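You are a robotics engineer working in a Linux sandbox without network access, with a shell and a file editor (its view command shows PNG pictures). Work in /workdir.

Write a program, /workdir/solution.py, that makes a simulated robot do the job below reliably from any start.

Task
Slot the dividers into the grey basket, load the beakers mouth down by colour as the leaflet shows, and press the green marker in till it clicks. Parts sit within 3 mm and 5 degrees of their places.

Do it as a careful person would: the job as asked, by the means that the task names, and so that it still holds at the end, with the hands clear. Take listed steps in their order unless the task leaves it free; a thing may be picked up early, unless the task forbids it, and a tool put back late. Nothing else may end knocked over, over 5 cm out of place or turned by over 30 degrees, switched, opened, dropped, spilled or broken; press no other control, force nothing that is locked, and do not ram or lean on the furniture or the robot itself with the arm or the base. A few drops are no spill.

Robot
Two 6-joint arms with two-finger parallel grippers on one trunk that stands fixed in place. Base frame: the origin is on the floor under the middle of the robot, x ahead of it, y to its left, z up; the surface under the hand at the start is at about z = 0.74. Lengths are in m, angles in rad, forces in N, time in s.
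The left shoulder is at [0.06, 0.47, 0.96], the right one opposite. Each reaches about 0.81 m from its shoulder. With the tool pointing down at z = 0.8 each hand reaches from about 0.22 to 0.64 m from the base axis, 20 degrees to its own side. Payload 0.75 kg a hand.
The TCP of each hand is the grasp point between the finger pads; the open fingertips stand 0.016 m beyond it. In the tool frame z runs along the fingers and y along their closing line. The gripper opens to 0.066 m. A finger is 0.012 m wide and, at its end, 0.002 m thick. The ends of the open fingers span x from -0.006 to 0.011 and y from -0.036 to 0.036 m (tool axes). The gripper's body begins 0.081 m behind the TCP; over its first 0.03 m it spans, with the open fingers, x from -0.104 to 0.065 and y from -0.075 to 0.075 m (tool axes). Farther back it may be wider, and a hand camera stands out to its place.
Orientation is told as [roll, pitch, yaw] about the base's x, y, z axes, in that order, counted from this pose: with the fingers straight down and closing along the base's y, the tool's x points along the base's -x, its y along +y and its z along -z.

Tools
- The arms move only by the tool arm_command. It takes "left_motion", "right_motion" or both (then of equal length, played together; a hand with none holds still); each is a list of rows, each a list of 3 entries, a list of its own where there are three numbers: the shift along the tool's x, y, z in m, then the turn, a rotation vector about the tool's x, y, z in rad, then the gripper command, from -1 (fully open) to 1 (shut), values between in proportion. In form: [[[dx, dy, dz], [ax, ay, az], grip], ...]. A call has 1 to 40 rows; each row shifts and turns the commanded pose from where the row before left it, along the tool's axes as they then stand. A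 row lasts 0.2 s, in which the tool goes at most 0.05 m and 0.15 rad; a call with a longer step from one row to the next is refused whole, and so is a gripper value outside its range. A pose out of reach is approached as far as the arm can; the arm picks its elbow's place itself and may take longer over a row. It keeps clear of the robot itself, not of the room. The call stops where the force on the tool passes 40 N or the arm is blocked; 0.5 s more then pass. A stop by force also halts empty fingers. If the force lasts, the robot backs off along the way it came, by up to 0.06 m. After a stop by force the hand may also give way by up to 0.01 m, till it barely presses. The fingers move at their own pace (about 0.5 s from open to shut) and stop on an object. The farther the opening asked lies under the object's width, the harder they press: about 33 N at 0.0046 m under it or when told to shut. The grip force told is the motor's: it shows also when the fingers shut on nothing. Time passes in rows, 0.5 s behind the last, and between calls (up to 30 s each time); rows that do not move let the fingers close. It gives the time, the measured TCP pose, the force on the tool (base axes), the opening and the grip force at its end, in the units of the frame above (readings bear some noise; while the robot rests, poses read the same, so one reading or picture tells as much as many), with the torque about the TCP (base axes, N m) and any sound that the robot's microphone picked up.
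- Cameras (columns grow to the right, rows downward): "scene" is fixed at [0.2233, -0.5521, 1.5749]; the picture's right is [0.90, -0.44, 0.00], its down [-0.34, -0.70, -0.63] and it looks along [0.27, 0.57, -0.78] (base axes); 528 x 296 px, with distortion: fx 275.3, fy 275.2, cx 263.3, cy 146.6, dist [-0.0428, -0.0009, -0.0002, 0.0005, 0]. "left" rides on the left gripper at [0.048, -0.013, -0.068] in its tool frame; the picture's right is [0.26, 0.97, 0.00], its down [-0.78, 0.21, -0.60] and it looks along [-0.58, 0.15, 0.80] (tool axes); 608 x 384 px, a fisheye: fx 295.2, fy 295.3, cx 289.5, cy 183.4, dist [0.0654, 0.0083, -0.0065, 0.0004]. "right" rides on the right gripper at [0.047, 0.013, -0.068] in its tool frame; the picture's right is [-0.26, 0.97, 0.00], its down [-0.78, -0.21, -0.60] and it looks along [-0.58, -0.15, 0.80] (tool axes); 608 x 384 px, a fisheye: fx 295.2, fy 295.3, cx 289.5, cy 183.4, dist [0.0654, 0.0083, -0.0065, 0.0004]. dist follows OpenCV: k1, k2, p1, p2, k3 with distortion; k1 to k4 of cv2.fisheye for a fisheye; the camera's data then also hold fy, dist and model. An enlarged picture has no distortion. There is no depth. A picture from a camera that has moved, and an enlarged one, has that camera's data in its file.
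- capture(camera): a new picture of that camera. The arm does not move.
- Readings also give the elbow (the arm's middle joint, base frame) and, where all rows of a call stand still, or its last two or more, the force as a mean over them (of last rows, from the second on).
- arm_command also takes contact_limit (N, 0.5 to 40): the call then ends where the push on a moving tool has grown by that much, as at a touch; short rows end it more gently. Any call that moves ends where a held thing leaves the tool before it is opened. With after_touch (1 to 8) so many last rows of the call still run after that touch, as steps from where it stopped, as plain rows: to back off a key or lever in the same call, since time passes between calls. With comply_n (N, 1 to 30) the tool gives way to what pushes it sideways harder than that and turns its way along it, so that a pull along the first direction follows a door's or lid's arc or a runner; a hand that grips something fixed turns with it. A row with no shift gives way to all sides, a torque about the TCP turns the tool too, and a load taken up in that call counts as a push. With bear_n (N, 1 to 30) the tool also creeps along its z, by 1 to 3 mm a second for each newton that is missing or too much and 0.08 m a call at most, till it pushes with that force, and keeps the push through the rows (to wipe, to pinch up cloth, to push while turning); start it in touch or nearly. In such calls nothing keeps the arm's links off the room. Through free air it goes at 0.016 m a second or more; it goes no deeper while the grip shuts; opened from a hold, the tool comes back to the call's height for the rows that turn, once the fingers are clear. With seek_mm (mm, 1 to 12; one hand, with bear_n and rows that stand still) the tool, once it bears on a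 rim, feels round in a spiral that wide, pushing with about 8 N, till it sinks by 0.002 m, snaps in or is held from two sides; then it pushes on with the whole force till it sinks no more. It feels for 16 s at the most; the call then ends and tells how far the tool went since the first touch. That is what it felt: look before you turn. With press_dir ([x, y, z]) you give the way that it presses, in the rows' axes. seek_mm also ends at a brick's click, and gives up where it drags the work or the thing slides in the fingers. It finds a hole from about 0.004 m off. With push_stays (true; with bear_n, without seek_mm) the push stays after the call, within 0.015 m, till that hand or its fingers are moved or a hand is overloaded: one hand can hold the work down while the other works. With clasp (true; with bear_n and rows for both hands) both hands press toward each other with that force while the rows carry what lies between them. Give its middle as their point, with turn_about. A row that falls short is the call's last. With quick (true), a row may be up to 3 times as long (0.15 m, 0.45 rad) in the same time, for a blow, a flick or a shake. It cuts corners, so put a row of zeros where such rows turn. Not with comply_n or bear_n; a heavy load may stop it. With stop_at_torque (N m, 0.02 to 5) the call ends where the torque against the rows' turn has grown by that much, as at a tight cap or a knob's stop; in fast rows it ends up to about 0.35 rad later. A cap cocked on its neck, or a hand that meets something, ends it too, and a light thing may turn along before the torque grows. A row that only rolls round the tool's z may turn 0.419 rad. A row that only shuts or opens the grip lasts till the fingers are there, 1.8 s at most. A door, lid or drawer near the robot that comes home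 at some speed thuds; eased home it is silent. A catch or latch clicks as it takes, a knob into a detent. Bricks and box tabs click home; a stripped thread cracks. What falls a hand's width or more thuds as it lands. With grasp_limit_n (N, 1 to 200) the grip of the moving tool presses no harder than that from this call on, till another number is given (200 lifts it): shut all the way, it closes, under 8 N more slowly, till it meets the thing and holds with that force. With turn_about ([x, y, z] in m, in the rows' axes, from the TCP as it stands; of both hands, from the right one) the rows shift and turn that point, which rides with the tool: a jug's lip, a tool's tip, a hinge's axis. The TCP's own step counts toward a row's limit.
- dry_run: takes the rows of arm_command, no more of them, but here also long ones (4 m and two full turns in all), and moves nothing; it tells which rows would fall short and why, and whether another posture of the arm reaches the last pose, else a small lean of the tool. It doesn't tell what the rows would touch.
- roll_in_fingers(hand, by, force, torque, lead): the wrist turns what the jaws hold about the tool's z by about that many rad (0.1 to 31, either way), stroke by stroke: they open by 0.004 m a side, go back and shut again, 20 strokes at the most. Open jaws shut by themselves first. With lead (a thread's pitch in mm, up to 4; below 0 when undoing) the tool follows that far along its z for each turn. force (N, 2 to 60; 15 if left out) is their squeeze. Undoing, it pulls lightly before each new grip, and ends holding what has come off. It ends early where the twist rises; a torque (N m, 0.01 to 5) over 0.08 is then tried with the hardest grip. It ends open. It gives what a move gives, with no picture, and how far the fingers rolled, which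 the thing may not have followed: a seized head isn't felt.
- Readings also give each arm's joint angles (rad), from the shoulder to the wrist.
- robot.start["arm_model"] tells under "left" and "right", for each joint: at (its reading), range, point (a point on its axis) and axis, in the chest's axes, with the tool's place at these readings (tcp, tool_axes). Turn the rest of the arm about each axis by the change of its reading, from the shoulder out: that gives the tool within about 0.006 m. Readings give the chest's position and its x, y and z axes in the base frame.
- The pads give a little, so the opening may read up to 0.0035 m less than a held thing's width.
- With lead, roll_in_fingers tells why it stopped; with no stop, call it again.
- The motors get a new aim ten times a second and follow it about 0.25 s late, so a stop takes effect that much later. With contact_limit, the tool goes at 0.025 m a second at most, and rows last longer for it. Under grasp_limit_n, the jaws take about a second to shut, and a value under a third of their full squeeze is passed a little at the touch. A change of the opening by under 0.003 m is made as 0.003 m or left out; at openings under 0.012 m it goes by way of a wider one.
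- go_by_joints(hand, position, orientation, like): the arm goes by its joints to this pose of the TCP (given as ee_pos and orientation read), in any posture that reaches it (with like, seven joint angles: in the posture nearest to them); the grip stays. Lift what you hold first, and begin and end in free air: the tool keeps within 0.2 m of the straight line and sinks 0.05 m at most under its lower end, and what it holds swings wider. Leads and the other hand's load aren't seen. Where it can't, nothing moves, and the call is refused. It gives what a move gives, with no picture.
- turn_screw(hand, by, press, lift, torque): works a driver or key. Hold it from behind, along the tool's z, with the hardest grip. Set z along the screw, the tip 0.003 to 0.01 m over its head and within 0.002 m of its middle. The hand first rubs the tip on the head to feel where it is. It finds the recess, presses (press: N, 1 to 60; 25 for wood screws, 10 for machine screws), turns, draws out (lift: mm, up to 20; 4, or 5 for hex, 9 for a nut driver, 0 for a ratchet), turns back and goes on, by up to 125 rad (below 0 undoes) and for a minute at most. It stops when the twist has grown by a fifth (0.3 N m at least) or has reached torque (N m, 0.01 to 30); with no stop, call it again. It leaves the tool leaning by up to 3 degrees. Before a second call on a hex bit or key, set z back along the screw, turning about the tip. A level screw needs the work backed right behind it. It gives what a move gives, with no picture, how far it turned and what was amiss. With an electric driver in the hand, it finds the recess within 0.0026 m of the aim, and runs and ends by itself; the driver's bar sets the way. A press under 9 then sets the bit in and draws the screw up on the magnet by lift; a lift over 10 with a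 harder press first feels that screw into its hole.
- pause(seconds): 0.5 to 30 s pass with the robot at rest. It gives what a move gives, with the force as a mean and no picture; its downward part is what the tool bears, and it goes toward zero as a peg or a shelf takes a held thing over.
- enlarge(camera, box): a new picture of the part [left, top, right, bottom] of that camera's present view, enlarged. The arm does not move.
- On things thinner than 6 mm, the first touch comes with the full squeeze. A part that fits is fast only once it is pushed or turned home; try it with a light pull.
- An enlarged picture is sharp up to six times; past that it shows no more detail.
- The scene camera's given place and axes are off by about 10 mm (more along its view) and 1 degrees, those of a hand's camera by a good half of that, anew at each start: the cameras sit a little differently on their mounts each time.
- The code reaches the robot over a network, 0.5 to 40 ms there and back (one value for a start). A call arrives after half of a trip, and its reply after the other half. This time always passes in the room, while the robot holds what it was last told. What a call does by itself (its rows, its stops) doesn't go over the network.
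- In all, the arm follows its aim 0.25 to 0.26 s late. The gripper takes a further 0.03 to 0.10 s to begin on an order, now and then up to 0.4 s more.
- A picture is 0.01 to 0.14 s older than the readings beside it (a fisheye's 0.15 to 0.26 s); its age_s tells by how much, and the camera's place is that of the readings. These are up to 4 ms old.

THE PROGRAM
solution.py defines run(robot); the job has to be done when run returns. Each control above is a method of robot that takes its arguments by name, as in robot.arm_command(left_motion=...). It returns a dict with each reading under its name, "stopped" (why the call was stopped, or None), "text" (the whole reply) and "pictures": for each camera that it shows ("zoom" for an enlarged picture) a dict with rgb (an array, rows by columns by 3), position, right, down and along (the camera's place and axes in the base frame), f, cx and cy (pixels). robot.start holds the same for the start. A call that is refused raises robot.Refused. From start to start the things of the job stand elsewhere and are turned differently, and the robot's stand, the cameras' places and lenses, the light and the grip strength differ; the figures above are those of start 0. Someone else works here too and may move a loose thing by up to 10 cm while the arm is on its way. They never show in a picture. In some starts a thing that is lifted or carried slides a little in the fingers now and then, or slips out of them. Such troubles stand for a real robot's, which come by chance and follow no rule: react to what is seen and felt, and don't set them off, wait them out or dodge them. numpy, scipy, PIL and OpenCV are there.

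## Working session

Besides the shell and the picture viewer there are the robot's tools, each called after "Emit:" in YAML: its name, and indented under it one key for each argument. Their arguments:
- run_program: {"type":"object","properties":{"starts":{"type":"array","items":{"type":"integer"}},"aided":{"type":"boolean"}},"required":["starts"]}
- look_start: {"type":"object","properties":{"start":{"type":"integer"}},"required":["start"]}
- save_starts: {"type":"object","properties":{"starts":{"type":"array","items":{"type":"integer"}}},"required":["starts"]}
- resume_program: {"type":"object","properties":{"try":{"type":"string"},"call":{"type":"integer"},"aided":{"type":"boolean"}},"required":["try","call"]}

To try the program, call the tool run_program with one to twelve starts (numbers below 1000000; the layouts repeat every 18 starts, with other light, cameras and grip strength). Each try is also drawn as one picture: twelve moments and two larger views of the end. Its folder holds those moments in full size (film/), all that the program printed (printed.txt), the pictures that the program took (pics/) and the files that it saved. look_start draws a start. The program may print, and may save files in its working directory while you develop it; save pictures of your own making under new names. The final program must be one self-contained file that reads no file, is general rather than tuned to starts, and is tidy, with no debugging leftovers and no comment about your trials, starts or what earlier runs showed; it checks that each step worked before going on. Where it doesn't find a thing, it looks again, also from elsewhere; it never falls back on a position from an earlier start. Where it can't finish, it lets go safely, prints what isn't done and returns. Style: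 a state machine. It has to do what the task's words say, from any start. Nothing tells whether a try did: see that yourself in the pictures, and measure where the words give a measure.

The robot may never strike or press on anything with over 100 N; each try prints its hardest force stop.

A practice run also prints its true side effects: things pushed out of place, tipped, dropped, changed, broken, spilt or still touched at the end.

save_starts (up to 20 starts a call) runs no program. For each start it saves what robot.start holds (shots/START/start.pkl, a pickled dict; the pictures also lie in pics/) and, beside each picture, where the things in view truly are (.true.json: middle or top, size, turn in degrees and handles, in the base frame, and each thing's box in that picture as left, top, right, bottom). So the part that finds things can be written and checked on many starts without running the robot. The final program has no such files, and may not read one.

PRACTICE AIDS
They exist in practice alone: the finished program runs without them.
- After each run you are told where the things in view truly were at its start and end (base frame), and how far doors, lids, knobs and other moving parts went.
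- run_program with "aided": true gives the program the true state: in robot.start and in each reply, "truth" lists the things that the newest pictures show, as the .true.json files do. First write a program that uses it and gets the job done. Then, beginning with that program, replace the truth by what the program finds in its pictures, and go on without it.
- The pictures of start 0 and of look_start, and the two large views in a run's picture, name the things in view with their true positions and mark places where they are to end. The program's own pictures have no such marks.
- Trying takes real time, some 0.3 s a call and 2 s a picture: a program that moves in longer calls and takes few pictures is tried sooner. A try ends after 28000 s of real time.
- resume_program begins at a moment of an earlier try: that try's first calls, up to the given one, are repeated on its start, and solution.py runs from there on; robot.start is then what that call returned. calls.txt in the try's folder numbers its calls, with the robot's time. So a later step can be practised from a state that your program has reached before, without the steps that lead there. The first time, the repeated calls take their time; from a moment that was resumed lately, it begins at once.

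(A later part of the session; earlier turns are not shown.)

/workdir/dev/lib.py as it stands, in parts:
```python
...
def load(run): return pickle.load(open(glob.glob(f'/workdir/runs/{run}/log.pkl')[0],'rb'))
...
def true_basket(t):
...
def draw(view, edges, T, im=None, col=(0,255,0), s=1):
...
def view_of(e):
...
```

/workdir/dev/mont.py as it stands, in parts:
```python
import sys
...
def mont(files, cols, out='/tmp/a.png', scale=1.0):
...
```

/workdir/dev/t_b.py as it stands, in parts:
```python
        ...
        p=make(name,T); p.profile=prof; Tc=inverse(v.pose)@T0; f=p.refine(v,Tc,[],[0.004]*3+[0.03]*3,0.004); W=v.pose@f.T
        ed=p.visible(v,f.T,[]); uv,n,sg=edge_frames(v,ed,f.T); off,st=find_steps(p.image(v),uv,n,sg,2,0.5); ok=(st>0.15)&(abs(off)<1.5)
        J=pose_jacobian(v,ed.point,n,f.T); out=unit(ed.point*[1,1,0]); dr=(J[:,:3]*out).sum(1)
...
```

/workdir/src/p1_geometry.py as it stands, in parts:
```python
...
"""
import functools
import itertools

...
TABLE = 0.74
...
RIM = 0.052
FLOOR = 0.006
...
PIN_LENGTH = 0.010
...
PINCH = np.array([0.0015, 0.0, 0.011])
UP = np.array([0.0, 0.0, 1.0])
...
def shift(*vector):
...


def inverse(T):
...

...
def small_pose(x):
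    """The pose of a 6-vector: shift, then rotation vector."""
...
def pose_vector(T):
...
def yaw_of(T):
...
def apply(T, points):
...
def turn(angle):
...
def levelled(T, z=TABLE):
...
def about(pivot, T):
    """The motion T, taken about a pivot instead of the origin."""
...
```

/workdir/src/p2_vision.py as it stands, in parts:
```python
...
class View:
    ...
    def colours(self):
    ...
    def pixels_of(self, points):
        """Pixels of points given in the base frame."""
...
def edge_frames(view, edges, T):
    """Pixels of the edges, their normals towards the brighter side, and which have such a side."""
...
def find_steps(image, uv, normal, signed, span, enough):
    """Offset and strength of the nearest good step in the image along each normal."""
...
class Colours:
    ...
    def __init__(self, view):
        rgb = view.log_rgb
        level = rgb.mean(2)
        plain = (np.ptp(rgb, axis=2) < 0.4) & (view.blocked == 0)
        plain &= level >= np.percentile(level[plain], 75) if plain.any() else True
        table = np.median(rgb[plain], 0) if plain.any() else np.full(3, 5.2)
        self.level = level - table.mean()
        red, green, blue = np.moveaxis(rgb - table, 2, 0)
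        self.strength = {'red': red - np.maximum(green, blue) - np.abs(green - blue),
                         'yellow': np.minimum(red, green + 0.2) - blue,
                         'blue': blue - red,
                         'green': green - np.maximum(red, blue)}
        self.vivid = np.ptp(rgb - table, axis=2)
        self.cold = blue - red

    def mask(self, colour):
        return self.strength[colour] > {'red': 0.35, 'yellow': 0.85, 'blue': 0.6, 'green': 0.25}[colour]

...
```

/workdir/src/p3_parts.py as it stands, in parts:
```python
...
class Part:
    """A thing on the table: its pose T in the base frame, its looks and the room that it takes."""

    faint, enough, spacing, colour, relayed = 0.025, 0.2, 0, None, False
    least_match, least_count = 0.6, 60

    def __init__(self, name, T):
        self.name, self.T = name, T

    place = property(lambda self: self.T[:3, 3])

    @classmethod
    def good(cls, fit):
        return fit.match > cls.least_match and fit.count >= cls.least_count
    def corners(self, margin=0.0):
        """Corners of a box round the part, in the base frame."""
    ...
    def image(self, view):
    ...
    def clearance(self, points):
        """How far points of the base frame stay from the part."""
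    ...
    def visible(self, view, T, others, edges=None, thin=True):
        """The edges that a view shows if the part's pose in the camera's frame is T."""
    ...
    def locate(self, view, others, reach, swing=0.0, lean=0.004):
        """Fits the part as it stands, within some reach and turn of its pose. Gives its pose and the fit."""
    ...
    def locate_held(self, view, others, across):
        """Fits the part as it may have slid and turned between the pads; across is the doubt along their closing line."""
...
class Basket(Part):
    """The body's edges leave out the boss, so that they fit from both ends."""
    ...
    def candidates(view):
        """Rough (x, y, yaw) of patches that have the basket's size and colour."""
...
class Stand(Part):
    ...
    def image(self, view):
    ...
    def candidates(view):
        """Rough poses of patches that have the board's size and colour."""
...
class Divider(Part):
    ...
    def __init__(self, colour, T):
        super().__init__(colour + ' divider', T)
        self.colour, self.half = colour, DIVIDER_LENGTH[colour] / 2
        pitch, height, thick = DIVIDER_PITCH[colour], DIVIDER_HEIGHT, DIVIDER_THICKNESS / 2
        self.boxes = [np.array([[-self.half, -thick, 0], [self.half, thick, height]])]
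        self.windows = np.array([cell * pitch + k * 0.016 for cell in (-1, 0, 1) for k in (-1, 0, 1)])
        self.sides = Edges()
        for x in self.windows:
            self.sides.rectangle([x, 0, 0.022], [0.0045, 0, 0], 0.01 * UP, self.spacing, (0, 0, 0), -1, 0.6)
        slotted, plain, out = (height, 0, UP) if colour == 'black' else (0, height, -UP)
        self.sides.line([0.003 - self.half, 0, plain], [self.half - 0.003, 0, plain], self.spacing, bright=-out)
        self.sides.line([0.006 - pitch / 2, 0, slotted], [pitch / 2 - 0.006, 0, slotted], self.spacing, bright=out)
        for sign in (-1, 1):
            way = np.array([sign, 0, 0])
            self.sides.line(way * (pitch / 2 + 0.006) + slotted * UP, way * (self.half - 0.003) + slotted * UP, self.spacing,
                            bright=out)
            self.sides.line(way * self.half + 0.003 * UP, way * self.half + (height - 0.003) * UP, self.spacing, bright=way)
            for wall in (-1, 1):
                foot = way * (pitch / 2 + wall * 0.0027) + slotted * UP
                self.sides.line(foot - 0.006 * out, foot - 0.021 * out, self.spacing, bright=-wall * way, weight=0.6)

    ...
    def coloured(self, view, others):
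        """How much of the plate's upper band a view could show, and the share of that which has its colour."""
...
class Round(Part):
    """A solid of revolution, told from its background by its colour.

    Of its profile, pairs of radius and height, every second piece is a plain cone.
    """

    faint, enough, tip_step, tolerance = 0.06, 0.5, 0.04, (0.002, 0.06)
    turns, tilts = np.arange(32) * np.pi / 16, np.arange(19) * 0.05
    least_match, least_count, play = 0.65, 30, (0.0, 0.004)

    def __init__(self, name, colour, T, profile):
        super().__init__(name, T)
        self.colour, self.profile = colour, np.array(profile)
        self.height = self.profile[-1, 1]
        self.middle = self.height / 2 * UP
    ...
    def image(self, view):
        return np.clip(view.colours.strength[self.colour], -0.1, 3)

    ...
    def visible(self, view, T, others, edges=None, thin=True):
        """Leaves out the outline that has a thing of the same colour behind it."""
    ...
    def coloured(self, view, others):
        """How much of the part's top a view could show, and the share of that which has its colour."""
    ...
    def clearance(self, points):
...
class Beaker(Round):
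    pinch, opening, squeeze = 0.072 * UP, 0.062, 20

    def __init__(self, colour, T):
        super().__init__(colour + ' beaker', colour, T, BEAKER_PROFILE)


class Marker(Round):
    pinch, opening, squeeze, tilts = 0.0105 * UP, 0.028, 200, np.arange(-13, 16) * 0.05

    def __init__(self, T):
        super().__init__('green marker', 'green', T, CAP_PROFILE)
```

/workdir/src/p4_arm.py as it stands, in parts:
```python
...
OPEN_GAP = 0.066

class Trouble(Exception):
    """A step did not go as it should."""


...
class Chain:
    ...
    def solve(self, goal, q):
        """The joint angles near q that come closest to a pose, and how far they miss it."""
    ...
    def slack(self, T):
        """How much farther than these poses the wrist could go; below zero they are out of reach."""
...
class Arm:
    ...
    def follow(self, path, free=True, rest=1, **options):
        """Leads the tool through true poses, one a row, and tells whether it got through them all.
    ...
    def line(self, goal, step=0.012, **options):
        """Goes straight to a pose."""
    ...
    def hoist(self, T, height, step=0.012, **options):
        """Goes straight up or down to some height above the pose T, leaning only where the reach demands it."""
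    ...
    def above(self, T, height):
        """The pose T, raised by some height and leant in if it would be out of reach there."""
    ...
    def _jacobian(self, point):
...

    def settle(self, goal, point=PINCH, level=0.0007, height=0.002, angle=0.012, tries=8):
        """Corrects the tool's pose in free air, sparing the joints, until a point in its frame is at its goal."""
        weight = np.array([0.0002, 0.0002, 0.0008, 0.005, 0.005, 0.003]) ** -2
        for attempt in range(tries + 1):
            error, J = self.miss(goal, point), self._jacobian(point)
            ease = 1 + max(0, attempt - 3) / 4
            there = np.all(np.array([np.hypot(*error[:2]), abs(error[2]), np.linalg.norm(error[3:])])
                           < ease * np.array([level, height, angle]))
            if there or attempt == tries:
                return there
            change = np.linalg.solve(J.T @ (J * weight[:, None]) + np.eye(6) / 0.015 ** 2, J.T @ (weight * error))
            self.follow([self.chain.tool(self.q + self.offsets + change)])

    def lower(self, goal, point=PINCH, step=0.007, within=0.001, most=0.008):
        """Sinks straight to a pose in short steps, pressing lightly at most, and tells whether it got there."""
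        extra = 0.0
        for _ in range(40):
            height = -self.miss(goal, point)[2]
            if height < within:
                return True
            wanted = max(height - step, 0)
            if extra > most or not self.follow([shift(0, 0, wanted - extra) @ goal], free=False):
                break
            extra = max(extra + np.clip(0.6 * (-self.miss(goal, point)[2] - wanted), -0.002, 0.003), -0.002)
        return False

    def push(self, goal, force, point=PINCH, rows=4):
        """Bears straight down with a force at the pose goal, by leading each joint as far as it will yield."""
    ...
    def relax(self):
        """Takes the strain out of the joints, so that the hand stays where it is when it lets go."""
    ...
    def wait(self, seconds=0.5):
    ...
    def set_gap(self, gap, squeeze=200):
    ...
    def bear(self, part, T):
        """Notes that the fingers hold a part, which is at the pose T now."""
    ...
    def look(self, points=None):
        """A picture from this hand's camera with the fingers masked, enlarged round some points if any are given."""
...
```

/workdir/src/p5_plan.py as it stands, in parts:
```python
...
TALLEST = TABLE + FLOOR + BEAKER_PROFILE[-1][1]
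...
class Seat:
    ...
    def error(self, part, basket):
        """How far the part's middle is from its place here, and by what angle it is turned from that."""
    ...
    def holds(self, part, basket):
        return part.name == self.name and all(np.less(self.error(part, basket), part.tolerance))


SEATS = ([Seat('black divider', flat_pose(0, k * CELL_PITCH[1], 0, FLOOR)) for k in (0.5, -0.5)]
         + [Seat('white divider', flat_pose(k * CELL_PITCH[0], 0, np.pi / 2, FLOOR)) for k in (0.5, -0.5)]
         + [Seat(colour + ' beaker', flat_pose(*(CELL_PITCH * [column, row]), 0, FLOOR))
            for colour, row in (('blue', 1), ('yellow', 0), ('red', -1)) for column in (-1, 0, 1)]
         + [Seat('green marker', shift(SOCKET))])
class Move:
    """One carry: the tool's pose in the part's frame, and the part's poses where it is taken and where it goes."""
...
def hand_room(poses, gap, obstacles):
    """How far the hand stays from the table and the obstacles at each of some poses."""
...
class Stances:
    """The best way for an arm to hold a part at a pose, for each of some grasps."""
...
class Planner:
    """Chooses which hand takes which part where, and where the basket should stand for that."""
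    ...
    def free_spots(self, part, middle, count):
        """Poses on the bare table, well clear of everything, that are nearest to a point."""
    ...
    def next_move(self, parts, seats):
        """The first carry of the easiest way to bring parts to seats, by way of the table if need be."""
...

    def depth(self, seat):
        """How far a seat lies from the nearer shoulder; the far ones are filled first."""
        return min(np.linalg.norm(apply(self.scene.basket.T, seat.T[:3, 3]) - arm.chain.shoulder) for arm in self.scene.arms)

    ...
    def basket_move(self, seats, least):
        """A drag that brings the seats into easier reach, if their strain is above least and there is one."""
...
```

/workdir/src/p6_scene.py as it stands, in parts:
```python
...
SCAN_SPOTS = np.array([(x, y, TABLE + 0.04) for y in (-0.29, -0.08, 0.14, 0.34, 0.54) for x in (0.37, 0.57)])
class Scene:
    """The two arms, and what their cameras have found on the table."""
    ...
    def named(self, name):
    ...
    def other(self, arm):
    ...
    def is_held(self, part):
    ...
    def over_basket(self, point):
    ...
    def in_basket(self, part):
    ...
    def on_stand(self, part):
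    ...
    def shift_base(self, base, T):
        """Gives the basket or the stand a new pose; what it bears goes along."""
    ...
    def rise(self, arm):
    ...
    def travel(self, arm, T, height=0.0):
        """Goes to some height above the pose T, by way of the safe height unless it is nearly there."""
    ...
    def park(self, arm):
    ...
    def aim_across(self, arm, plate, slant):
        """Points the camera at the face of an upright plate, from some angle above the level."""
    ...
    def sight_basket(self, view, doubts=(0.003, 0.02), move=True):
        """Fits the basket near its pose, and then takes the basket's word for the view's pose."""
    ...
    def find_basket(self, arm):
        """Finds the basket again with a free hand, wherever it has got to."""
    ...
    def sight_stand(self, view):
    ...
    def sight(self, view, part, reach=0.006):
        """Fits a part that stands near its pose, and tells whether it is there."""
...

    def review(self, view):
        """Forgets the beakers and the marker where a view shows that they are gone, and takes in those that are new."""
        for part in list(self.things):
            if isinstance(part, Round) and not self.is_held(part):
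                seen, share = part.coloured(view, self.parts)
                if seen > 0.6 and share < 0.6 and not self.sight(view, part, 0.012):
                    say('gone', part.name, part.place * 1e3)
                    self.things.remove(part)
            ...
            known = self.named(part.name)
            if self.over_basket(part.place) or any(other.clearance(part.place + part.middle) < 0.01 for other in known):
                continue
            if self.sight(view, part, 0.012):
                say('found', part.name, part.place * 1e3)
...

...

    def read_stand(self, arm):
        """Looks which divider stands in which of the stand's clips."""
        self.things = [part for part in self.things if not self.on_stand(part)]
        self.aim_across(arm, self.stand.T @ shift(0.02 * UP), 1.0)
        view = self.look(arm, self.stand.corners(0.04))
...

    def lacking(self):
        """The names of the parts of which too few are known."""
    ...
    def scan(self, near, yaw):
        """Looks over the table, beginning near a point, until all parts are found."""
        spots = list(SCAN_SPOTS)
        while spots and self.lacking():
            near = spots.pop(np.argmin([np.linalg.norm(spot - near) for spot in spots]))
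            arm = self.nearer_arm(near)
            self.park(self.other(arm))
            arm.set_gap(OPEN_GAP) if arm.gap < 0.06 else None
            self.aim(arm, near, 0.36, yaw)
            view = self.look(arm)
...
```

```bash
cd /workdir && python3 - <<'E'
def sub(f, a, b, n=1):
    s=open(f).read(); assert s.count(a)>=1, (f,a); open(f,'w').write(s.replace(a,b,n))
f='src/p4_arm.py'
s=open(f).read(); i=s.index('    def settle('); j=s.index('    def lower(')
s=s[:i]+'''    def settle(self, goal, points=(PINCH,), level=0.0008, height=0.002, tries=7):
        """Corrects the tool's pose in free air, sparing the joints, until some points in its frame are at their goals."""
        weight = np.array([0.0002, 0.0002, 0.0008, 0.008, 0.008, 0.005] * len(points)) ** -2
        for attempt in range(tries + 1):
            errors = np.array([self.miss(goal, point) for point in points])
            worst = max(np.hypot(*errors.T[:2]).max() / level, np.abs(errors[:, 2]).max() / height,
                        np.linalg.norm(errors[0, 3:]) / 0.02)
            there = worst < 1 + max(0, attempt - 3) / 5
            if there or attempt == tries:
                say('  settle', attempt, errors[:, :3].ravel() * 1e3)
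                return there
            J = np.vstack([self._jacobian(point) for point in points])
            change = np.linalg.solve(J.T @ (J * weight[:, None]) + np.eye(6) / 0.015 ** 2, J.T @ (weight * errors.ravel()))
            self.follow([self.chain.tool(self.q + self.offsets + change)])

'''+s[j:]
open(f,'w').write(s)
f='src/p3_parts.py'
sub(f,"""        self.boxes = [np.array([[-self.half, -thick, 0], [self.half, thick, height]])]
""","""        self.boxes = [np.array([[-self.half, -thick, 0], [self.half, thick, height]])]
        self.feet = np.array([[-self.half, 0, 0], [self.half, 0, 0]])
""")
sub(f,"""    pinch, opening, squeeze = 0.072 * UP, 0.062, 20
""","""    pinch, opening, squeeze, feet = 0.072 * UP, 0.062, 20, np.zeros((1, 3))
""")
sub(f,"""np.arange(-13, 16) * 0.05
""","""np.arange(-13, 16) * 0.05
    feet, clicked = np.array([-PIN_LENGTH * UP]), False
""")
sub('src/p1_geometry.py','import functools\n','import collections\nimport enum\nimport functools\n')
f='src/p5_plan.py'
sub(f,"""        return part.name == self.name and all(np.less(self.error(part, basket), part.tolerance))
""","""        return (part.name == self.name and all(np.less(self.error(part, basket), part.tolerance))
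                and (not isinstance(part, Marker) or part.clicked))
""")
sub(f,'''    def depth(self, seat):''','''    def berth(self, arm, T, liked):
        """The pose T for the part in a hand, turned the way that suits the hand, or None if no way will do."""
        part, grasp = arm.load, inverse(arm.hold)
        obstacles = [other for other in self.scene.parts if other is not part]
        nearest = max((T @ turn(angle) for angle in part.turns), key=lambda turned: turned[:3, 0] @ liked[:3, 0])
        tool = nearest @ grasp
        if arm.chain.slack(tool) > -part.overreach and hand_room(tool[None], part.opening, obstacles)[0] > -0.002:
            return nearest
        stances = Stances(arm, part, T, obstacles, [grasp])
        return stances.poses[0] if np.isfinite(stances.cost[0]) else None

    def move_on(self, arm, seats):
        """Where the part that a hand holds can go as it is held: to one of the seats, or else onto the table."""
        part, basket = arm.load, self.scene.basket
        places = [(basket.T @ seat.T, seat) for seat in sorted(seats, key=self.depth, reverse=True) if seat.name == part.name]
        if isinstance(part, Beaker):
            places += [(T, None) for T in self.free_spots(part, (0.36, 0.0), 25)]
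        for T, seat in places:
            stances = Stances(arm, part, T, self.scene.parts, [inverse(arm.hold)])
            if np.isfinite(stances.cost[0]):
                return Move(arm, part, stances.grasps[0], part.T, stances.poses[0], seat)
        return None

    def depth(self, seat):''')
f='src/p3_parts.py'
sub(f,"""    least_match, least_count = 0.6, 60
""","""    least_match, least_count, overreach = 0.6, 60, 0.0
""")
sub(f,"""0.062, 20, np.zeros((1, 3))
""","""0.062, 20, np.zeros((1, 3))
    overreach = 0.012
""")
f='src/p6_scene.py'
sub(f,'''    def review(self, view):''','''    def sight_load(self, view, arm, free):
        """Fits the part in a hand, and corrects the hold by those of its shifts and turns that the view is trusted with."""
        part = arm.load
        T, fit = part.locate_held(view, self.parts, 0.0006)
        seen = arm.camera @ fit.T if view.arm is arm else T
        change = pose_vector(about(-part.pinch, inverse(part.T) @ seen))
        say('  held', view.arm.side, '%.2f %d' % (fit.match, fit.count), change * 1e3)
        note('part', part.name, part.T, T)
        if part.good(fit):
            arm.bear(part, part.T @ about(part.pinch, small_pose(change * free)))
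        return part.good(fit)

    def review(self, view):''')
sub(f,"""            if self.over_basket(part.place) or any(other.clearance(part.place + part.middle) < 0.01 for other in known):
                continue
""","""            if any(other.clearance(part.place + part.middle) < 0.01 for other in known):
                continue
            if self.over_basket(part.place):
                part.T = shift(FLOOR * UP) @ part.T
""")
sub(f,"""            arm.set_gap(OPEN_GAP) if arm.gap < 0.06 else None
""","")
E
cat > src/p7_job.py <<'E'


# ----------------------------------------------------------------------------------------------
# The job
# ----------------------------------------------------------------------------------------------

HOVER = TALLEST + 0.035
ALONG_PADS = np.array([1, 0, 1, 0, 1, 0])
ACROSS_PADS = np.array([0, 1, 0, 1, 0, 1])
MOST_TROUBLES = 40
MOST_DRAGS = 6
MOST_CARRIES = 8


class State(enum.Enum):
    CALIBRATE = 'calibrate'
    SCAN = 'scan'
    CHOOSE = 'choose'
    PICK = 'pick'
    DRAG = 'drag'
    SLOT = 'slot'
    SET = 'set_down'
    PRESS = 'press'
    CHECK = 'check'
    INSPECT = 'inspect'
    RECOVER = 'recover'
    FINISH = 'finish'
    DONE = 'done'


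CARRY = {Basket: State.DRAG, Divider: State.SLOT, Beaker: State.SET, Marker: State.PRESS}


class Job:
    """The state machine: each state is a method that gives the next state, and any trouble leads to RECOVER."""

    def __init__(self, robot):
        self.robot, self.scene = robot, Scene(robot)
        self.planner = Planner(self.scene)
        self.move, self.inspected, self.counts = None, False, collections.Counter()
        self.last_seen = SCAN_SPOTS[0]

    def run(self):
        state = State.CALIBRATE
        while state is not State.DONE:
            say(state.name)
            try:
                state = getattr(self, state.value)()
            except (Trouble, self.robot.Refused) as trouble:
                say('TROUBLE', trouble)
                print(f'{state.name.lower()}: {trouble}')
                self.counts['troubles'] += 1
                if state is State.FINISH:
                    state = State.DONE
                else:
                    state = State.RECOVER if self.counts['troubles'] < MOST_TROUBLES else State.FINISH
        for seat in self.empty_seats():
            print(f'not done: a {seat.name} is not in its place')

    def seated(self, part):
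        return not self.scene.is_held(part) and any(seat.holds(part, self.scene.basket) for seat in SEATS)

    def empty_seats(self):
        things = [part for part in self.scene.things if not self.scene.is_held(part)]
        return [seat for seat in SEATS if not any(seat.holds(part, self.scene.basket) for part in things)]

    # -- Finding and choosing -------------------------------------------------------------------

    def calibrate(self):
        self.counts['calibrations'] += 1
        if self.counts['calibrations'] > 4:
            return State.FINISH
        self.scene.calibrate()
        return State.SCAN

    def scan(self):
        self.counts['scans'] += 1
        self.scene.scan(self.last_seen, (0.0, 0.8, -0.8, 1.4)[(self.counts['scans'] - 1) % 4])
        return State.CHOOSE

    def choose(self):
        scene, empty = self.scene, self.empty_seats()
        before_marker = len(empty) == 1 and not scene.is_held(self.move.part)
        if (not empty or before_marker) and not self.inspected:
            return State.INSPECT
        if not empty:
            return State.FINISH
        name, holder = empty[0].name, next((arm for arm in scene.arms if arm.holds), None)
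        seats = [seat for seat in empty if seat.name == name]
        parts = [part for part in scene.named(name) if not self.seated(part)]
        if len(parts) < len(seats) and self.counts['scans'] < 4 and not holder:
            return State.SCAN
        self.counts['scans'] = 0
        self.move = self.planner.move_on(holder, empty) if holder else None
        if self.move:
            return CARRY[type(self.move.part)]
        stage = [seat for seat in empty if ('divider' in seat.name) == ('divider' in name)]
        if self.counts['drags'] < MOST_DRAGS:
            self.move = self.planner.basket_move(stage, 1.0 if self.counts['drags'] < 3 else 2.0)
        if parts and not holder and not self.move:
            self.move = self.planner.next_move(parts, seats)
        if not self.move or self.counts[name] > MOST_CARRIES * sum(seat.name == name for seat in SEATS):
            return State.FINISH
        say('move', self.move.arm.side, self.move.part.name, 'from', self.move.start[:3, 3] * 1e3, 'to', self.move.end[:3, 3] * 1e3, 'seat' if self.move.seat else '', 'tilt %.2f' % np.arcsin(self.move.grasp[0, 2]))
        return State.PICK

    # -- Taking ---------------------------------------------------------------------------------

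    def confirm(self, arm, part):
        """Looks at a part from above it, and tells whether it is about where it was."""
        scene = self.scene
        view = scene.look(arm)
        if part is scene.basket or scene.in_basket(part):
            if not scene.sight_basket(view):
                scene.find_basket(arm)
                return False
        elif scene.on_stand(part) and not scene.sight_stand(view):
            scene.forget_stand()
            return False
        scene.review(view)
        if part in scene.things and not scene.sight(scene.look(arm, part.corners(0.012)), part):
            scene.things.remove(part)
        return part in scene.parts

    def pick(self):
        scene, move = self.scene, self.move
        arm, part, planned = move.arm, move.part, move.part.T
        self.last_seen = part.place
        self.counts[part.name] += 1
        scene.park(scene.other(arm))
        arm.set_gap(move.opening)
        goal = move.start @ move.grasp
        scene.travel(arm, goal, HOVER - apply(goal, PINCH)[2])
        if not self.confirm(arm, part) or self.seated(part):
            return State.CHOOSE
        pinch = apply(goal, PINCH)
        way = apply(part.T @ inverse(planned), pinch) - pinch
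        if np.linalg.norm(way) > 0.008:
            return State.CHOOSE
        start = shift(way) @ about(pinch, turn(yaw_of(part.T @ inverse(planned)))) @ move.start
        goal = start @ move.grasp
        arm.hoist(goal, 0.03)
        arm.settle(arm.above(goal, 0.03), level=0.002, height=0.006, tries=3)
        arm.hoist(goal, 0, 0.01)
        if not arm.settle(goal) and np.linalg.norm(arm.miss(goal)[:3]) > 0.005:
            raise Trouble(f'the {arm.side} hand cannot get round the {part.name}')
        arm.set_gap(0, part.squeeze)
        say('  gap', arm.gap * 1e3, arm.miss(goal) * 1e3)
        if not max(move.width - 0.005, 0.0012) < arm.gap < move.width + 0.004:
            raise Trouble(f'the {arm.side} hand has missed the {part.name}')
        if part is not scene.basket:
            miss = pose_vector(inverse(arm.tool) @ goal)
            arm.bear(part, arm.tool @ small_pose(miss * ALONG_PADS) @ inverse(move.grasp))
            self.inspected = False
            arm.hoist(goal, 0.025, 0.007, free=False)
        return CARRY[type(part)]

    # -- Carrying and putting -------------------------------------------------------------------

    def drag(self):
        """Slides the basket, which the hand holds by a wall, to where its seats are in better reach."""
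        scene, move = self.scene, self.move
        arm, grasp = move.arm, inverse(scene.basket.T) @ move.arm.tool
        self.counts['drags'] += 1
        try:
            arm.line(move.end @ grasp, 0.004, free=False)
            arm.relax()
        finally:
            scene.shift_base(scene.basket, levelled(arm.tool @ inverse(grasp)))
        arm.set_gap(move.opening)
        scene.find_basket(arm)
        return State.CHOOSE

    def goal(self):
        """The tool's pose that has the held part at its destination."""
        move = self.move
        move.end = self.planner.berth(move.arm, self.scene.basket.T @ move.seat.T if move.seat else move.end, move.end)
        if move.end is None:
            raise Trouble(f'the {move.part.name} cannot be put down as it is held')
        return move.end @ inverse(move.arm.hold)

    def feet(self):
        return apply(self.move.arm.hold, self.move.part.feet)

    def look_down(self):
        """A picture from the carrying hand, by which the basket is placed anew."""
        view = self.scene.look(self.move.arm)
        if self.move.seat and not self.scene.sight_basket(view):
            raise BasketLost('the basket is not where it was')
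        return view

    def bring(self):
        """Carries the part to above its destination."""
        scene, arm = self.scene, self.move.arm
        scene.park(scene.other(arm))
        goal = self.goal()
        scene.travel(arm, goal, TALLEST + 0.02 - apply(goal, self.feet())[:, 2].min())
        return self.look_down()

    def measure_load(self, view):
        if not self.scene.sight_load(view, self.move.arm, ALONG_PADS + ACROSS_PADS):
            raise Trouble(f'the {self.move.part.name} is not to be made out in the hand')

    def come_to(self, height, level):
        """Brings the part's feet to some height straight above their place."""
        arm, goal = self.move.arm, self.goal()
        arm.line(arm.above(goal, arm.tool[2, 3] - goal[2, 3]))
        arm.hoist(goal, height, 0.01)
        arm.settle(arm.above(goal, height), self.feet(), level)

    def let_go(self):
        arm, part = self.move.arm, self.move.part
        arm.relax()
        arm.set_gap(part.opening)
        part.T = self.move.end
        return State.CHECK

    def watch(self):
        """Measures with the other hand's camera how the divider has slid or tipped in the fingers."""
        scene, arm = self.scene, self.move.arm
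        view = scene.look(scene.other(arm), np.vstack([arm.load.corners(0.01), scene.basket.corners()]))
        if not scene.sight_basket(view, move=False):
            raise BasketLost('the basket is not where it was')
        if not scene.sight_load(view, arm, ALONG_PADS):
            raise Trouble('the divider is not to be made out in the hand')
        heights = apply(inverse(self.move.end) @ arm.load.T, arm.load.feet)
        say('  feet', heights.ravel() * 1e3)
        return heights[:, 2].max()

    def slot(self):
        """Slots the divider into its grooves, with the other hand's camera watching from the side."""
        scene, arm = self.scene, self.move.arm
        entry = RIM - FLOOR + 0.005
        self.bring()
        scene.aim_across(scene.other(arm), self.move.end @ shift(0.045 * UP), 0.6)
        self.watch()
        for _ in range(4):
            self.come_to(entry + 0.002, 0.0015)
            view = self.look_down()
            self.watch()
            scene.sight_load(view, arm, ACROSS_PADS)
            goal, middle = self.goal(), self.feet().mean(0)
            arm.settle(arm.above(goal, entry), self.feet(), 0.0005)
            arm.lower(arm.above(goal, entry - 0.018), middle, 0.005)
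            say('  in', arm.miss(goal, middle) * 1e3)
            if self.watch() < entry - 0.014:
                arm.lower(goal, middle)
                arm.push(goal, 4.0, middle)
                say('  down', arm.miss(goal, middle) * 1e3)
                if self.watch() < 0.0015:
                    return self.let_go()
            arm.hoist(goal, entry + 0.012, 0.007, free=False)
            self.watch()
        raise Trouble('the divider does not go into its grooves')

    def set_down(self):
        """Stands the beaker in its cell, or on the table for the other hand."""
        scene, move, arm = self.scene, self.move, self.move.arm
        view = self.bring()
        self.measure_load(view)
        scene.review(view)
        if any(other.clearance(apply(move.end, move.part.middle)) < 0.03 for other in scene.things
               if isinstance(other, Round) and other is not move.part):
            raise Trouble('something stands where the beaker is to go')
        self.come_to(0.06, 0.002)
        self.measure_load(self.look_down())
        self.come_to(0.006, 0.0008)
        goal, foot = arm.above(self.goal(), 0), self.feet()[0]
        arm.lower(goal, foot, 0.004, 0.0003, 0.003)
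        say('  down', arm.miss(goal, foot) * 1e3)
        if arm.miss(goal, foot)[2] < -0.012:
            raise Trouble('the beaker does not get down to the floor')
        return self.let_go()

    def press(self):
        """Sets the marker's pin in the socket and presses till it clicks."""
        scene, arm, marker = self.scene, self.move.arm, self.move.part
        self.bring()
        self.measure_load(scene.look(arm, marker.corners(0.012)))
        for _ in range(3):
            self.come_to(PIN_LENGTH + 0.006, 0.0015)
            self.look_down()
            self.measure_load(scene.look(arm, marker.corners(0.012)))
            goal, pin = self.goal(), self.feet()[0]
            arm.settle(arm.above(goal, PIN_LENGTH + 0.003), [pin], 0.0005)
            arm.lower(arm.above(goal, 0.005), pin, 0.003, most=0.006)
            say('  in', arm.miss(goal, pin) * 1e3)
            if -arm.miss(goal, pin)[2] < PIN_LENGTH - 0.0015:
                arm.sounds.clear()
                for force in (10, 16, 21, 26, 31, 35):
                    arm.push(arm.above(goal, 0.002), force, apply(arm.hold, marker.middle))
                    say('  push', force, arm.miss(goal, pin) * 1e3, arm.reply[arm.side + '_ft_force'])
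                    if arm.sounds:
                        marker.clicked = True
                        return self.let_go()
                arm.relax()
            arm.hoist(goal, PIN_LENGTH + 0.012, 0.005, free=False)
        raise Trouble('the marker does not click')

    # -- Checking -------------------------------------------------------------------------------

    def check(self):
        """Draws the hand back and looks where the part has come to rest."""
        scene, arm, part = self.scene, self.move.arm, self.move.part
        self.last_seen, part.relayed = part.place, True
        arm.hoist(arm.tool, HOVER - apply(arm.tool, PINCH)[2], 0.01)
        self.confirm(arm, part)
        say('placed', part.name, self.move.seat and np.array(self.move.seat.error(part, scene.basket)) * 1e3, self.seated(part))
        return State.CHOOSE

    def inspect(self):
        """Looks over the whole load from both sides."""
        scene = self.scene
        for arm in scene.arms:
            view = scene.find_basket(arm)
            scene.review(view)
            for part in list(filter(scene.in_basket, scene.things)):
                if isinstance(part, Beaker) and part.coloured(view, scene.parts)[0] > 0.9:
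                    scene.sight(view, part)
        self.inspected = True
        return State.CHOOSE

    def recover(self):
        """Gets the hands clear, and looks again at what a hand had to do with."""
        scene = self.scene
        for arm in scene.arms:
            arm.wait()
            if arm.load and not arm.holds:
                self.last_seen = arm.load.place
                scene.things.remove(arm.load)
                arm.load = None
            if not arm.load and arm.grip == 1:
                arm.set_gap(min(arm.gap + 0.016, OPEN_GAP))
            scene.rise(arm)
        if scene.basket_home is None:
            return State.CALIBRATE
        scene.review(scene.find_basket(next(arm for arm in scene.arms if not arm.load)))
        return State.CHOOSE

    def finish(self):
        """Puts back what a hand still holds, and takes both hands away."""
        scene = self.scene
        for arm in scene.arms:
            if arm.holds:
                goal = arm.load.origin @ inverse(arm.hold)
                scene.park(scene.other(arm))
                scene.travel(arm, goal, 0.02)
                arm.settle(arm.above(goal, 0.02))
                arm.lower(arm.above(goal, 0))
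                arm.relax()
                arm.set_gap(arm.load.opening)
        for arm in scene.arms:
            scene.park(arm)
        return State.DONE


def run(robot):
    Job(robot).run()
E
python3 - <<'E'
def sub(f, a, b, n=1):
    s=open(f).read(); assert s.count(a)>=1, (f,a); open(f,'w').write(s.replace(a,b,n))
f='/workdir/src/p7_job.py'
sub(f,"BasketLost(","Trouble(",9)
sub(f,"            self.inspected = False\n","            part.origin, self.inspected = start, False\n")
f='/workdir/src/p6_scene.py'
sub(f,'''    def read_stand(self, arm):''','''    def forget_stand(self):
        self.things, self.stand = [part for part in self.things if not self.on_stand(part)], None

    def read_stand(self, arm):''')
sub(f,"""        self.things = [part for part in self.things if not self.on_stand(part)]
        self.aim_across""","""        self.aim_across""")
sub(f,"""        spots = list(SCAN_SPOTS)
""","""        spots = list(SCAN_SPOTS)
        if any('divider' in name for name in self.lacking()):
            self.forget_stand()
""")
E
cd /workdir; cat > dev/t_scan.py <<'E'
from lib import *
def say(*a): pass
def note(*a): pass
for run in sys.argv[1:]:
    log=load(run); V=[e for e in log if e[0]=='view' and e[2].startswith('run/')]
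    sc=Scene.__new__(Scene); sc.arms=[]; sc.things=[]; sc.stand=None
    tr={(t['name'],tuple(t['centre'])):t for e in V[:7] for t in e[5]}.values()
    sc.basket=Basket(true_basket([t for t in tr if 'basket' in t['name']][0]))
    out=[]
    for e in V[:7]:
        t0=time.time(); sc.review(view_of(e)); out.append('%d(%.1fs)'%(len(sc.things),time.time()-t0))
    err=[min([np.linalg.norm(t['centre'][:2]-p.place[:2]) for t in tr if t['name']==p.name]+[1])*1e3 for p in sc.things]
    print(run,*out,np.round(err))
E
python3 dev/t_scan.py 012_start0 012_start4 012_start9 012_start10 012_start15 012_start17
```

```text
Traceback (most recent call last):
  File "/workdir/dev/t_scan.py", line 11, in <module>
    t0=time.time(); sc.review(view_of(e)); out.append('%d(%.1fs)'%(len(sc.things),time.time()-t0))
                    ~~~~~~~~~^^^^^^^^^^^^
  File "/workdir/src/p6_scene.py", line 268, in review
    if self.sight(view, part, 0.012):
       ~~~~~~~~~~^^^^^^^^^^^^^^^^^^^
  File "/workdir/src/p6_scene.py", line 234, in sight
    say('  sight', part.name, '%.2f %d' % (fit.match, fit.count), np.array(part.coloured(view, self.parts)), pose_vector(inverse(before) @ part.T) * 1e3, there)
    ^^^
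NameError: name 'say' is not defined
```

```bash
cd /workdir; cat >> dev/lib.py <<'E'
import os
def say(*a):
    if os.environ.get('V'): print(*a)
def note(*a): pass
E
sed -i '/^def say/d;/^def note/d' dev/t_scan.py; python3 dev/t_scan.py 012_start0 012_start4 012_start9 012_start10 012_start15 012_start17
```

```text
012_start0 2(1.2s) 4(0.8s) 4(0.7s) 5(0.8s) 5(0.6s) 6(0.6s) 6(0.6s) [2. 5. 4. 2. 3. 4.]
012_start4 2(1.0s) 2(0.7s) 2(0.9s) 3(0.8s) [7. 6. 8.]
012_start9 0(1.0s) 1(0.9s) 2(0.9s) 4(0.9s) [0. 4. 2. 4.]
012_start10 0(1.0s) 2(0.9s) 2(0.8s) 3(1.0s) [5. 6. 5.]
012_start15 1(1.0s) 1(0.8s) 1(1.0s) 2(1.1s) 2(0.6s) 3(0.7s) 3(0.6s) [3. 5. 7.]
012_start17 0(1.1s) 1(0.7s) 2(0.8s) 2(0.8s) [1. 2.]
```

```bash
cd /workdir; V=1 python3 dev/t_scan.py 012_start9 | head -24 | cut -c1-150
```

```text
  sight yellow beaker 0.48 77 [1. 1.] [-1.47  1.55 -0.04  3.24  1.4   0.  ] False
  sight red beaker 0.46 73 [1. 1.] [-0.77 -1.33  0.05 -2.72  1.37  0.  ] False
  sight blue beaker 0.46 73 [1. 1.] [-3.69  0.85  0.05  2.07  0.76  0.  ] False
  sight yellow beaker 0.44 71 [1. 1.] [-1.45 -1.7   0.07 -2.22  0.57 -0.  ] False
  sight red beaker 0.64 103 [1. 1.] [ 2.12  2.16 -0.31  1.5  -0.45  0.01] False
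  sight yellow beaker 0.49 78 [1. 1.] [-0.24  1.97  0.03  2.43  0.99  0.  ] False
  sight blue beaker 0.44 71 [1.   0.96] [ 3.29  3.   -0.    0.12 -0.08  0.  ] False
  sight red beaker 0.46 72 [1. 1.] [19.44  5.48  0.64  1.43  1.19 -0.  ] False
  sight red beaker 0.49 76 [1. 1.] [ 1.11  0.92  0.02 -0.21 -0.12  0.  ] False
  sight blue beaker 0.51 84 [1. 1.] [-3.75 -1.13 -0.24  4.32  1.01 -0.  ] False
  sight yellow beaker 0.48 79 [1. 1.] [ 0.16 -0.06 -0.05 -0.76  0.23 -0.  ] False
  sight red beaker 0.80 74 [0.17 1.  ] [ 5.49  2.23 -0.1  -1.1  -1.04  0.  ] True
found red beaker [ 531.32 -154.68  739.9 ]
  sight yellow beaker 0.60 74 [1. 1.] [-1.33  1.12 -0.06  0.81 -0.03  0.  ] False
  sight blue beaker 0.47 75 [1. 1.] [ 1.31 -2.53 -0.02 -0.44 -0.18 -0.  ] False
  sight red beaker 0.23 37 [1. 1.] [12.66  4.87  0.04  0.97  0.39  0.  ] False
  sight red beaker 0.49 79 [1. 1.] [-4.09  0.72  0.02  1.95  0.67 -0.  ] False
  sight blue beaker 0.47 76 [1. 1.] [-0.93  2.68 -0.12  2.82 -2.88  0.  ] False
  sight yellow beaker 0.21 30 [1. 1.] [12.75 -4.93  0.01 -1.51  0.18 -0.  ] False
  sight yellow beaker 0.47 75 [1. 1.] [ 0.78 -2.59 -0.05 -0.81 -0.37 -0.  ] False
  sight yellow beaker 0.41 59 [1. 1.] [ 13.57 -15.6    0.13  -0.93   1.8    0.  ] False
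  sight yellow beaker 0.65 97 [1. 1.] [-2.   -0.73  0.19  1.22  0.03  0.  ] False
  sight blue beaker 0.46 74 [1. 1.] [-0.76 -1.44  0.08 -2.21  1.54 -0.  ] False
  sight red beaker 0.75 77 [0.33 1.  ] [ 4.05 -5.45 -0.21 -0.9  -0.3  -0.  ] True
```

```bash
cd /workdir; cat > dev/t_b3.py <<'E'
from lib import *
ims=[]
for run in ('012_start9','012_start0'):
    log=load(run); e=[e for e in log if e[0]=='view' and e[2].startswith('run/')][0]; v=view_of(e)
    for col in BEAKER_COLOURS:
        for T in Beaker(col,np.eye(4)).candidates(v,TABLE,2):
            p=Beaker(col,T); p.T,f=p.locate(v,[],0.012); ed=p.visible(v,f.T,[]); uv,n,sg=edge_frames(v,ed,f.T); off,st=find_steps(p.image(v),uv,n,sg,3,0.5)
            print(col,'%.2f'%f.match,np.percentile(off,[10,25,50,75,90]),np.median(st))
            u=np.int32(v.pixels_of(p.place+p.middle)); im=draw(v,ed,f.T,s=4); ims.append(im[max(0,4*u[1]-150):4*u[1]+150,4*u[0]-120:4*u[0]+120])
mont(ims,6)
E
python3 dev/t_b3.py
```

```text
blue 0.46 [-0.09  0.09  0.97  1.83  2.3 ] 0.45089927
blue 0.44 [-0.06  0.06  1.13  2.13  2.23] 0.48107204
yellow 0.48 [-0.08  0.07  0.87  1.77  2.02] 0.48684978
yellow 0.44 [-0.23  0.09  1.13  2.05  2.22] 0.52801526
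red 0.46 [-0.09  0.07  1.1   1.84  2.08] 0.41388357
red 0.64 [-0.13  0.04  0.55  1.31  1.78] 0.4217555
blue 0.46 [-0.06  0.21  1.15  2.02  2.33] 0.41195613
blue 0.51 [-0.24  0.04  0.71  1.98  2.12] 0.39431962
yellow 0.66 [-0.11  0.02  0.49  1.52  1.71] 0.44479853
yellow 0.48 [-0.14  0.05  1.09  1.82  2.25] 0.49322653
red 0.48 [-0.06  0.1   1.08  1.55  2.18] 0.35645902
red 0.46 [-0.1   0.07  0.93  1.91  2.11] 0.4322643
```

View /tmp/a.png

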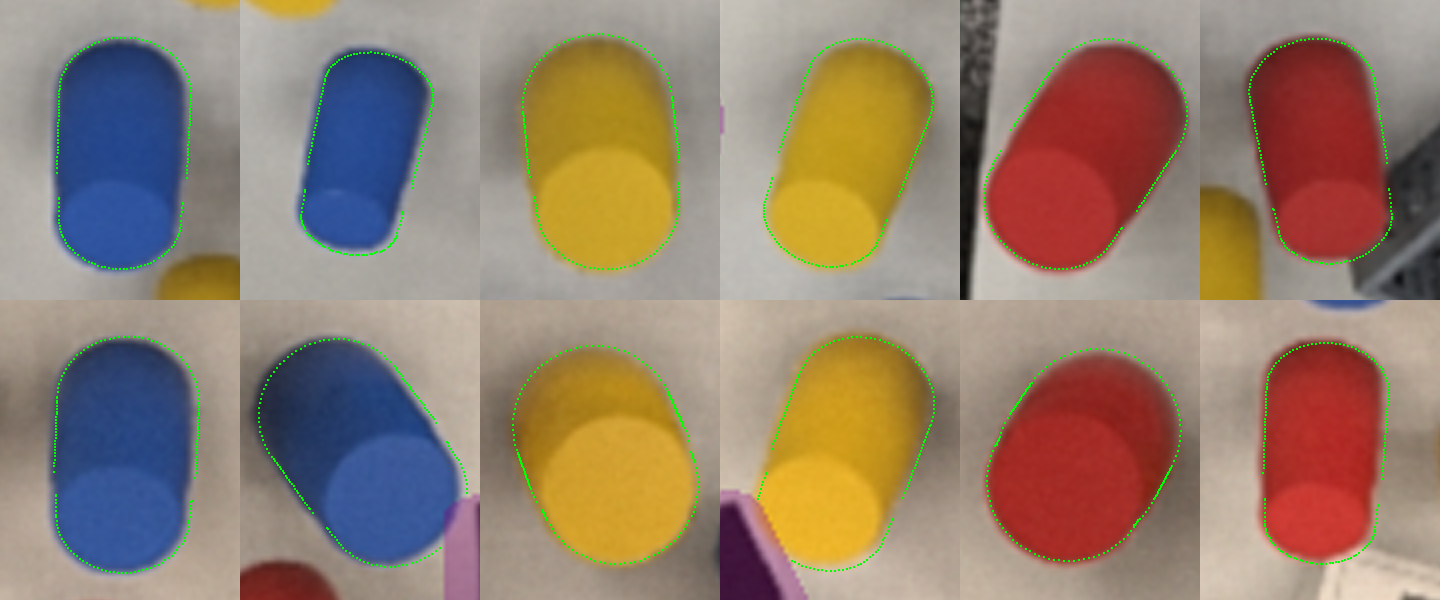

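```bash
cd /workdir; python3 - <<'E'
def sub(f, a, b, n=1):
    s=open(f).read(); assert s.count(a)>=1, (f,a); open(f,'w').write(s.replace(a,b,n))
sub('src/p2_vision.py',"""        self.cold = blue - red
""","""        self.cold = blue - red
        red, green, blue = np.exp([red, green, blue])
        self.excess = {'red': red - green, 'yellow': green - blue, 'blue': blue - red, 'green': green - red}
""")
sub('src/p3_parts.py',"return np.clip(view.colours.strength[self.colour], -0.1, 3)","return np.maximum(view.colours.excess[self.colour], -0.03)")
sub('src/p3_parts.py',"faint, enough, tip_step, tolerance = 0.06, 0.5,","faint, enough, tip_step, tolerance = 0.02, 0.15,")
E
sed -i 's/find_steps(p.image(v),uv,n,sg,3,0.5)/find_steps(p.image(v),uv,n,sg,3,0.15)/' dev/t_b3.py; sed -i 's/find_steps(p.image(v),uv,n,sg,2,0.5); ok=(st>0.15)/find_steps(p.image(v),uv,n,sg,2,0.15); ok=(st>0.04)/' dev/t_b.py; python3 dev/t_b3.py; python3 dev/t_b.py
```

```text
blue 0.69 [-0.07  0.09  0.43  0.93  1.05] 0.17854297
blue 0.61 [-0.07  0.05  0.46  1.08  1.21] 0.1802524
yellow 0.82 [-0.03  0.06  0.3   0.69  0.9 ] 0.18527667
yellow 0.68 [-0.04  0.05  0.46  0.83  0.98] 0.19217794
red 0.99 [0.03 0.12 0.39 0.58 0.7 ] 0.18872866
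red 0.84 [-0.02  0.08  0.23  0.57  1.  ] 0.1667814
blue 0.57 [-0.07  0.07  0.57  1.17  1.48] 0.15100813
blue 0.57 [-0.11  0.06  0.44  1.18  1.3 ] 0.13669015
yellow 0.93 [0.08 0.14 0.25 0.45 0.66] 0.19237612
yellow 0.73 [-0.09  0.07  0.31  0.86  1.05] 0.16824
red 0.98 [0.07 0.16 0.33 0.51 0.64] 0.15396917
red 0.88 [-0.02  0.08  0.28  0.67  0.82] 0.18870848
[28.45 25.6  23.8  22.65 21.6 ] [ 0.98  0.12  1.41  0.2  -0.44] [0.07 0.04 0.83 0.36 0.85]
[28.39 25.41 23.62 22.45 21.52] [ 0.99  0.12  1.92  0.48 -0.06] [0.07 0.04 0.67 0.3  0.78]
[28.33 25.32 23.51 22.36 21.45] [0.99 0.13 2.07 0.59 0.06] [0.07 0.03 0.66 0.3  0.78]
[28.29 25.28 23.45 22.31 21.39] [0.99 0.12 2.24 0.62 0.17] [0.07 0.04 0.68 0.3  0.78]
yellow beaker 0.44 69 [ 3.33  2.14  1.05  0.29 -0.1   0.  ]
green marker 1.00 124 [-0.26  2.85 -0.57  0.05  0.44 -0.  ]
green marker 1.00 74 [ 0.33  0.14  0.77 -0.42  0.23 -0.  ]
green marker 0.60 74 [-0.2  -1.66 -0.38  0.94  0.38 -0.  ]
green marker 1.00 73 [ 1.1  -0.42  0.2  -0.48  0.26  0.  ]
green marker 0.04 5 [ 0.63 -1.62  0.53  0.03  0.01  0.  ]
yellow beaker 0.86 134 [ 0.22  3.26  0.51  0.54 -0.14 -0.  ]
green marker 1.00 100 [-3.39  2.35  0.44 -0.37  0.59  0.  ]
green marker 0.86 74 [ 0.19 -1.3   1.56 -0.15 -0.42 -0.  ]
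green marker 0.16 20 [-0.78 -0.46  0.1   0.55  0.04  0.  ]
green marker 0.88 76 [ 0.08 -1.33 -0.07 -0.17 -0.29 -0.01]
green marker 0.02 3 [-1.35 -0.4  -0.87 -0.04 -0.09 -0.  ]
```

```bash
cd /workdir; python3 - <<'E'
def sub(f, a, b, n=1):
    s=open(f).read(); assert s.count(a)>=1, (f,a); open(f,'w').write(s.replace(a,b,n))
sub('src/p2_vision.py',"""        red, green, blue = np.exp([red, green, blue])
""","""        light = cv2.GaussianBlur(np.float32(view.rgb / (np.exp(table) - 8)) ** 2.2, (0, 0), 0.7)
        red, green, blue = np.moveaxis(light, 2, 0)
""")
sub('src/p3_parts.py',"return np.maximum(view.colours.excess[self.colour], -0.03)","return np.maximum(view.colours.excess[self.colour], -0.01)")
sub('src/p3_parts.py',"faint, enough, tip_step, tolerance = 0.02, 0.15,","faint, enough, tip_step, tolerance = 0.008, 0.06,")
E
sed -i 's/sg,3,0.15)/sg,3,0.06)/' dev/t_b3.py; sed -i 's/sg,2,0.15); ok=(st>0.04)/sg,2,0.06); ok=(st>0.015)/' dev/t_b.py; python3 dev/t_b3.py; python3 dev/t_b.py | head -9
```

```text
blue 0.60 [-1.71 -0.95 -0.49 -0.08  0.05] 0.16314572
blue 0.51 [-1.72 -1.45 -0.38 -0.01  0.32] 0.15057488
yellow 1.00 [-0.43 -0.21 -0.11  0.    0.13] 0.15794799
yellow 0.85 [-0.85 -0.49 -0.18 -0.08  0.02] 0.20822112
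red 0.68 [-1.23 -0.97 -0.35 -0.08  0.06] 0.19271097
red 0.84 [-1.05 -0.55 -0.21  0.02  0.19] 0.12550342
blue 0.65 [-1.68 -1.1  -0.17 -0.07  0.04] 0.12265081
blue 0.62 [-1.82 -0.95 -0.19  0.04  0.5 ] 0.111749865
yellow 0.95 [-0.42 -0.18  0.    0.17  0.37] 0.1590617
yellow 1.00 [-0.49 -0.28 -0.08  0.06  0.17] 0.14207532
red 1.00 [-0.22 -0.17 -0.1  -0.03  0.05] 0.11773652
red 0.79 [-1.15 -0.56 -0.3  -0.14 -0.  ] 0.17852972
[28.45 25.6  23.8  22.65 21.6 ] [0.93 0.14 2.11 0.5  0.11] [0.09 0.05 0.86 0.47 0.75]
[28.44 25.56 23.73 22.59 21.6 ] [0.93 0.14 2.17 0.55 0.16] [0.09 0.05 0.84 0.47 0.74]
[28.43 25.53 23.69 22.55 21.58] [0.93 0.14 2.2  0.61 0.19] [0.09 0.05 0.83 0.47 0.74]
[28.43 25.52 23.67 22.55 21.58] [0.93 0.14 2.21 0.62 0.2 ] [0.09 0.05 0.83 0.46 0.73]
yellow beaker 0.44 69 [ 1.52  2.1   1.45  0.29 -0.03 -0.  ]
green marker 0.72 89 [ 0.93  2.57 -4.36  0.56 -0.98  0.  ]
green marker 0.97 73 [ 0.19  0.18  0.92 -0.06 -0.18 -0.  ]
green marker 0.60 75 [-0.21 -1.59 -0.44  0.74  0.41  0.  ]
green marker 0.99 73 [ 1.14 -0.38  0.21  0.5  -0.11  0.  ]
```

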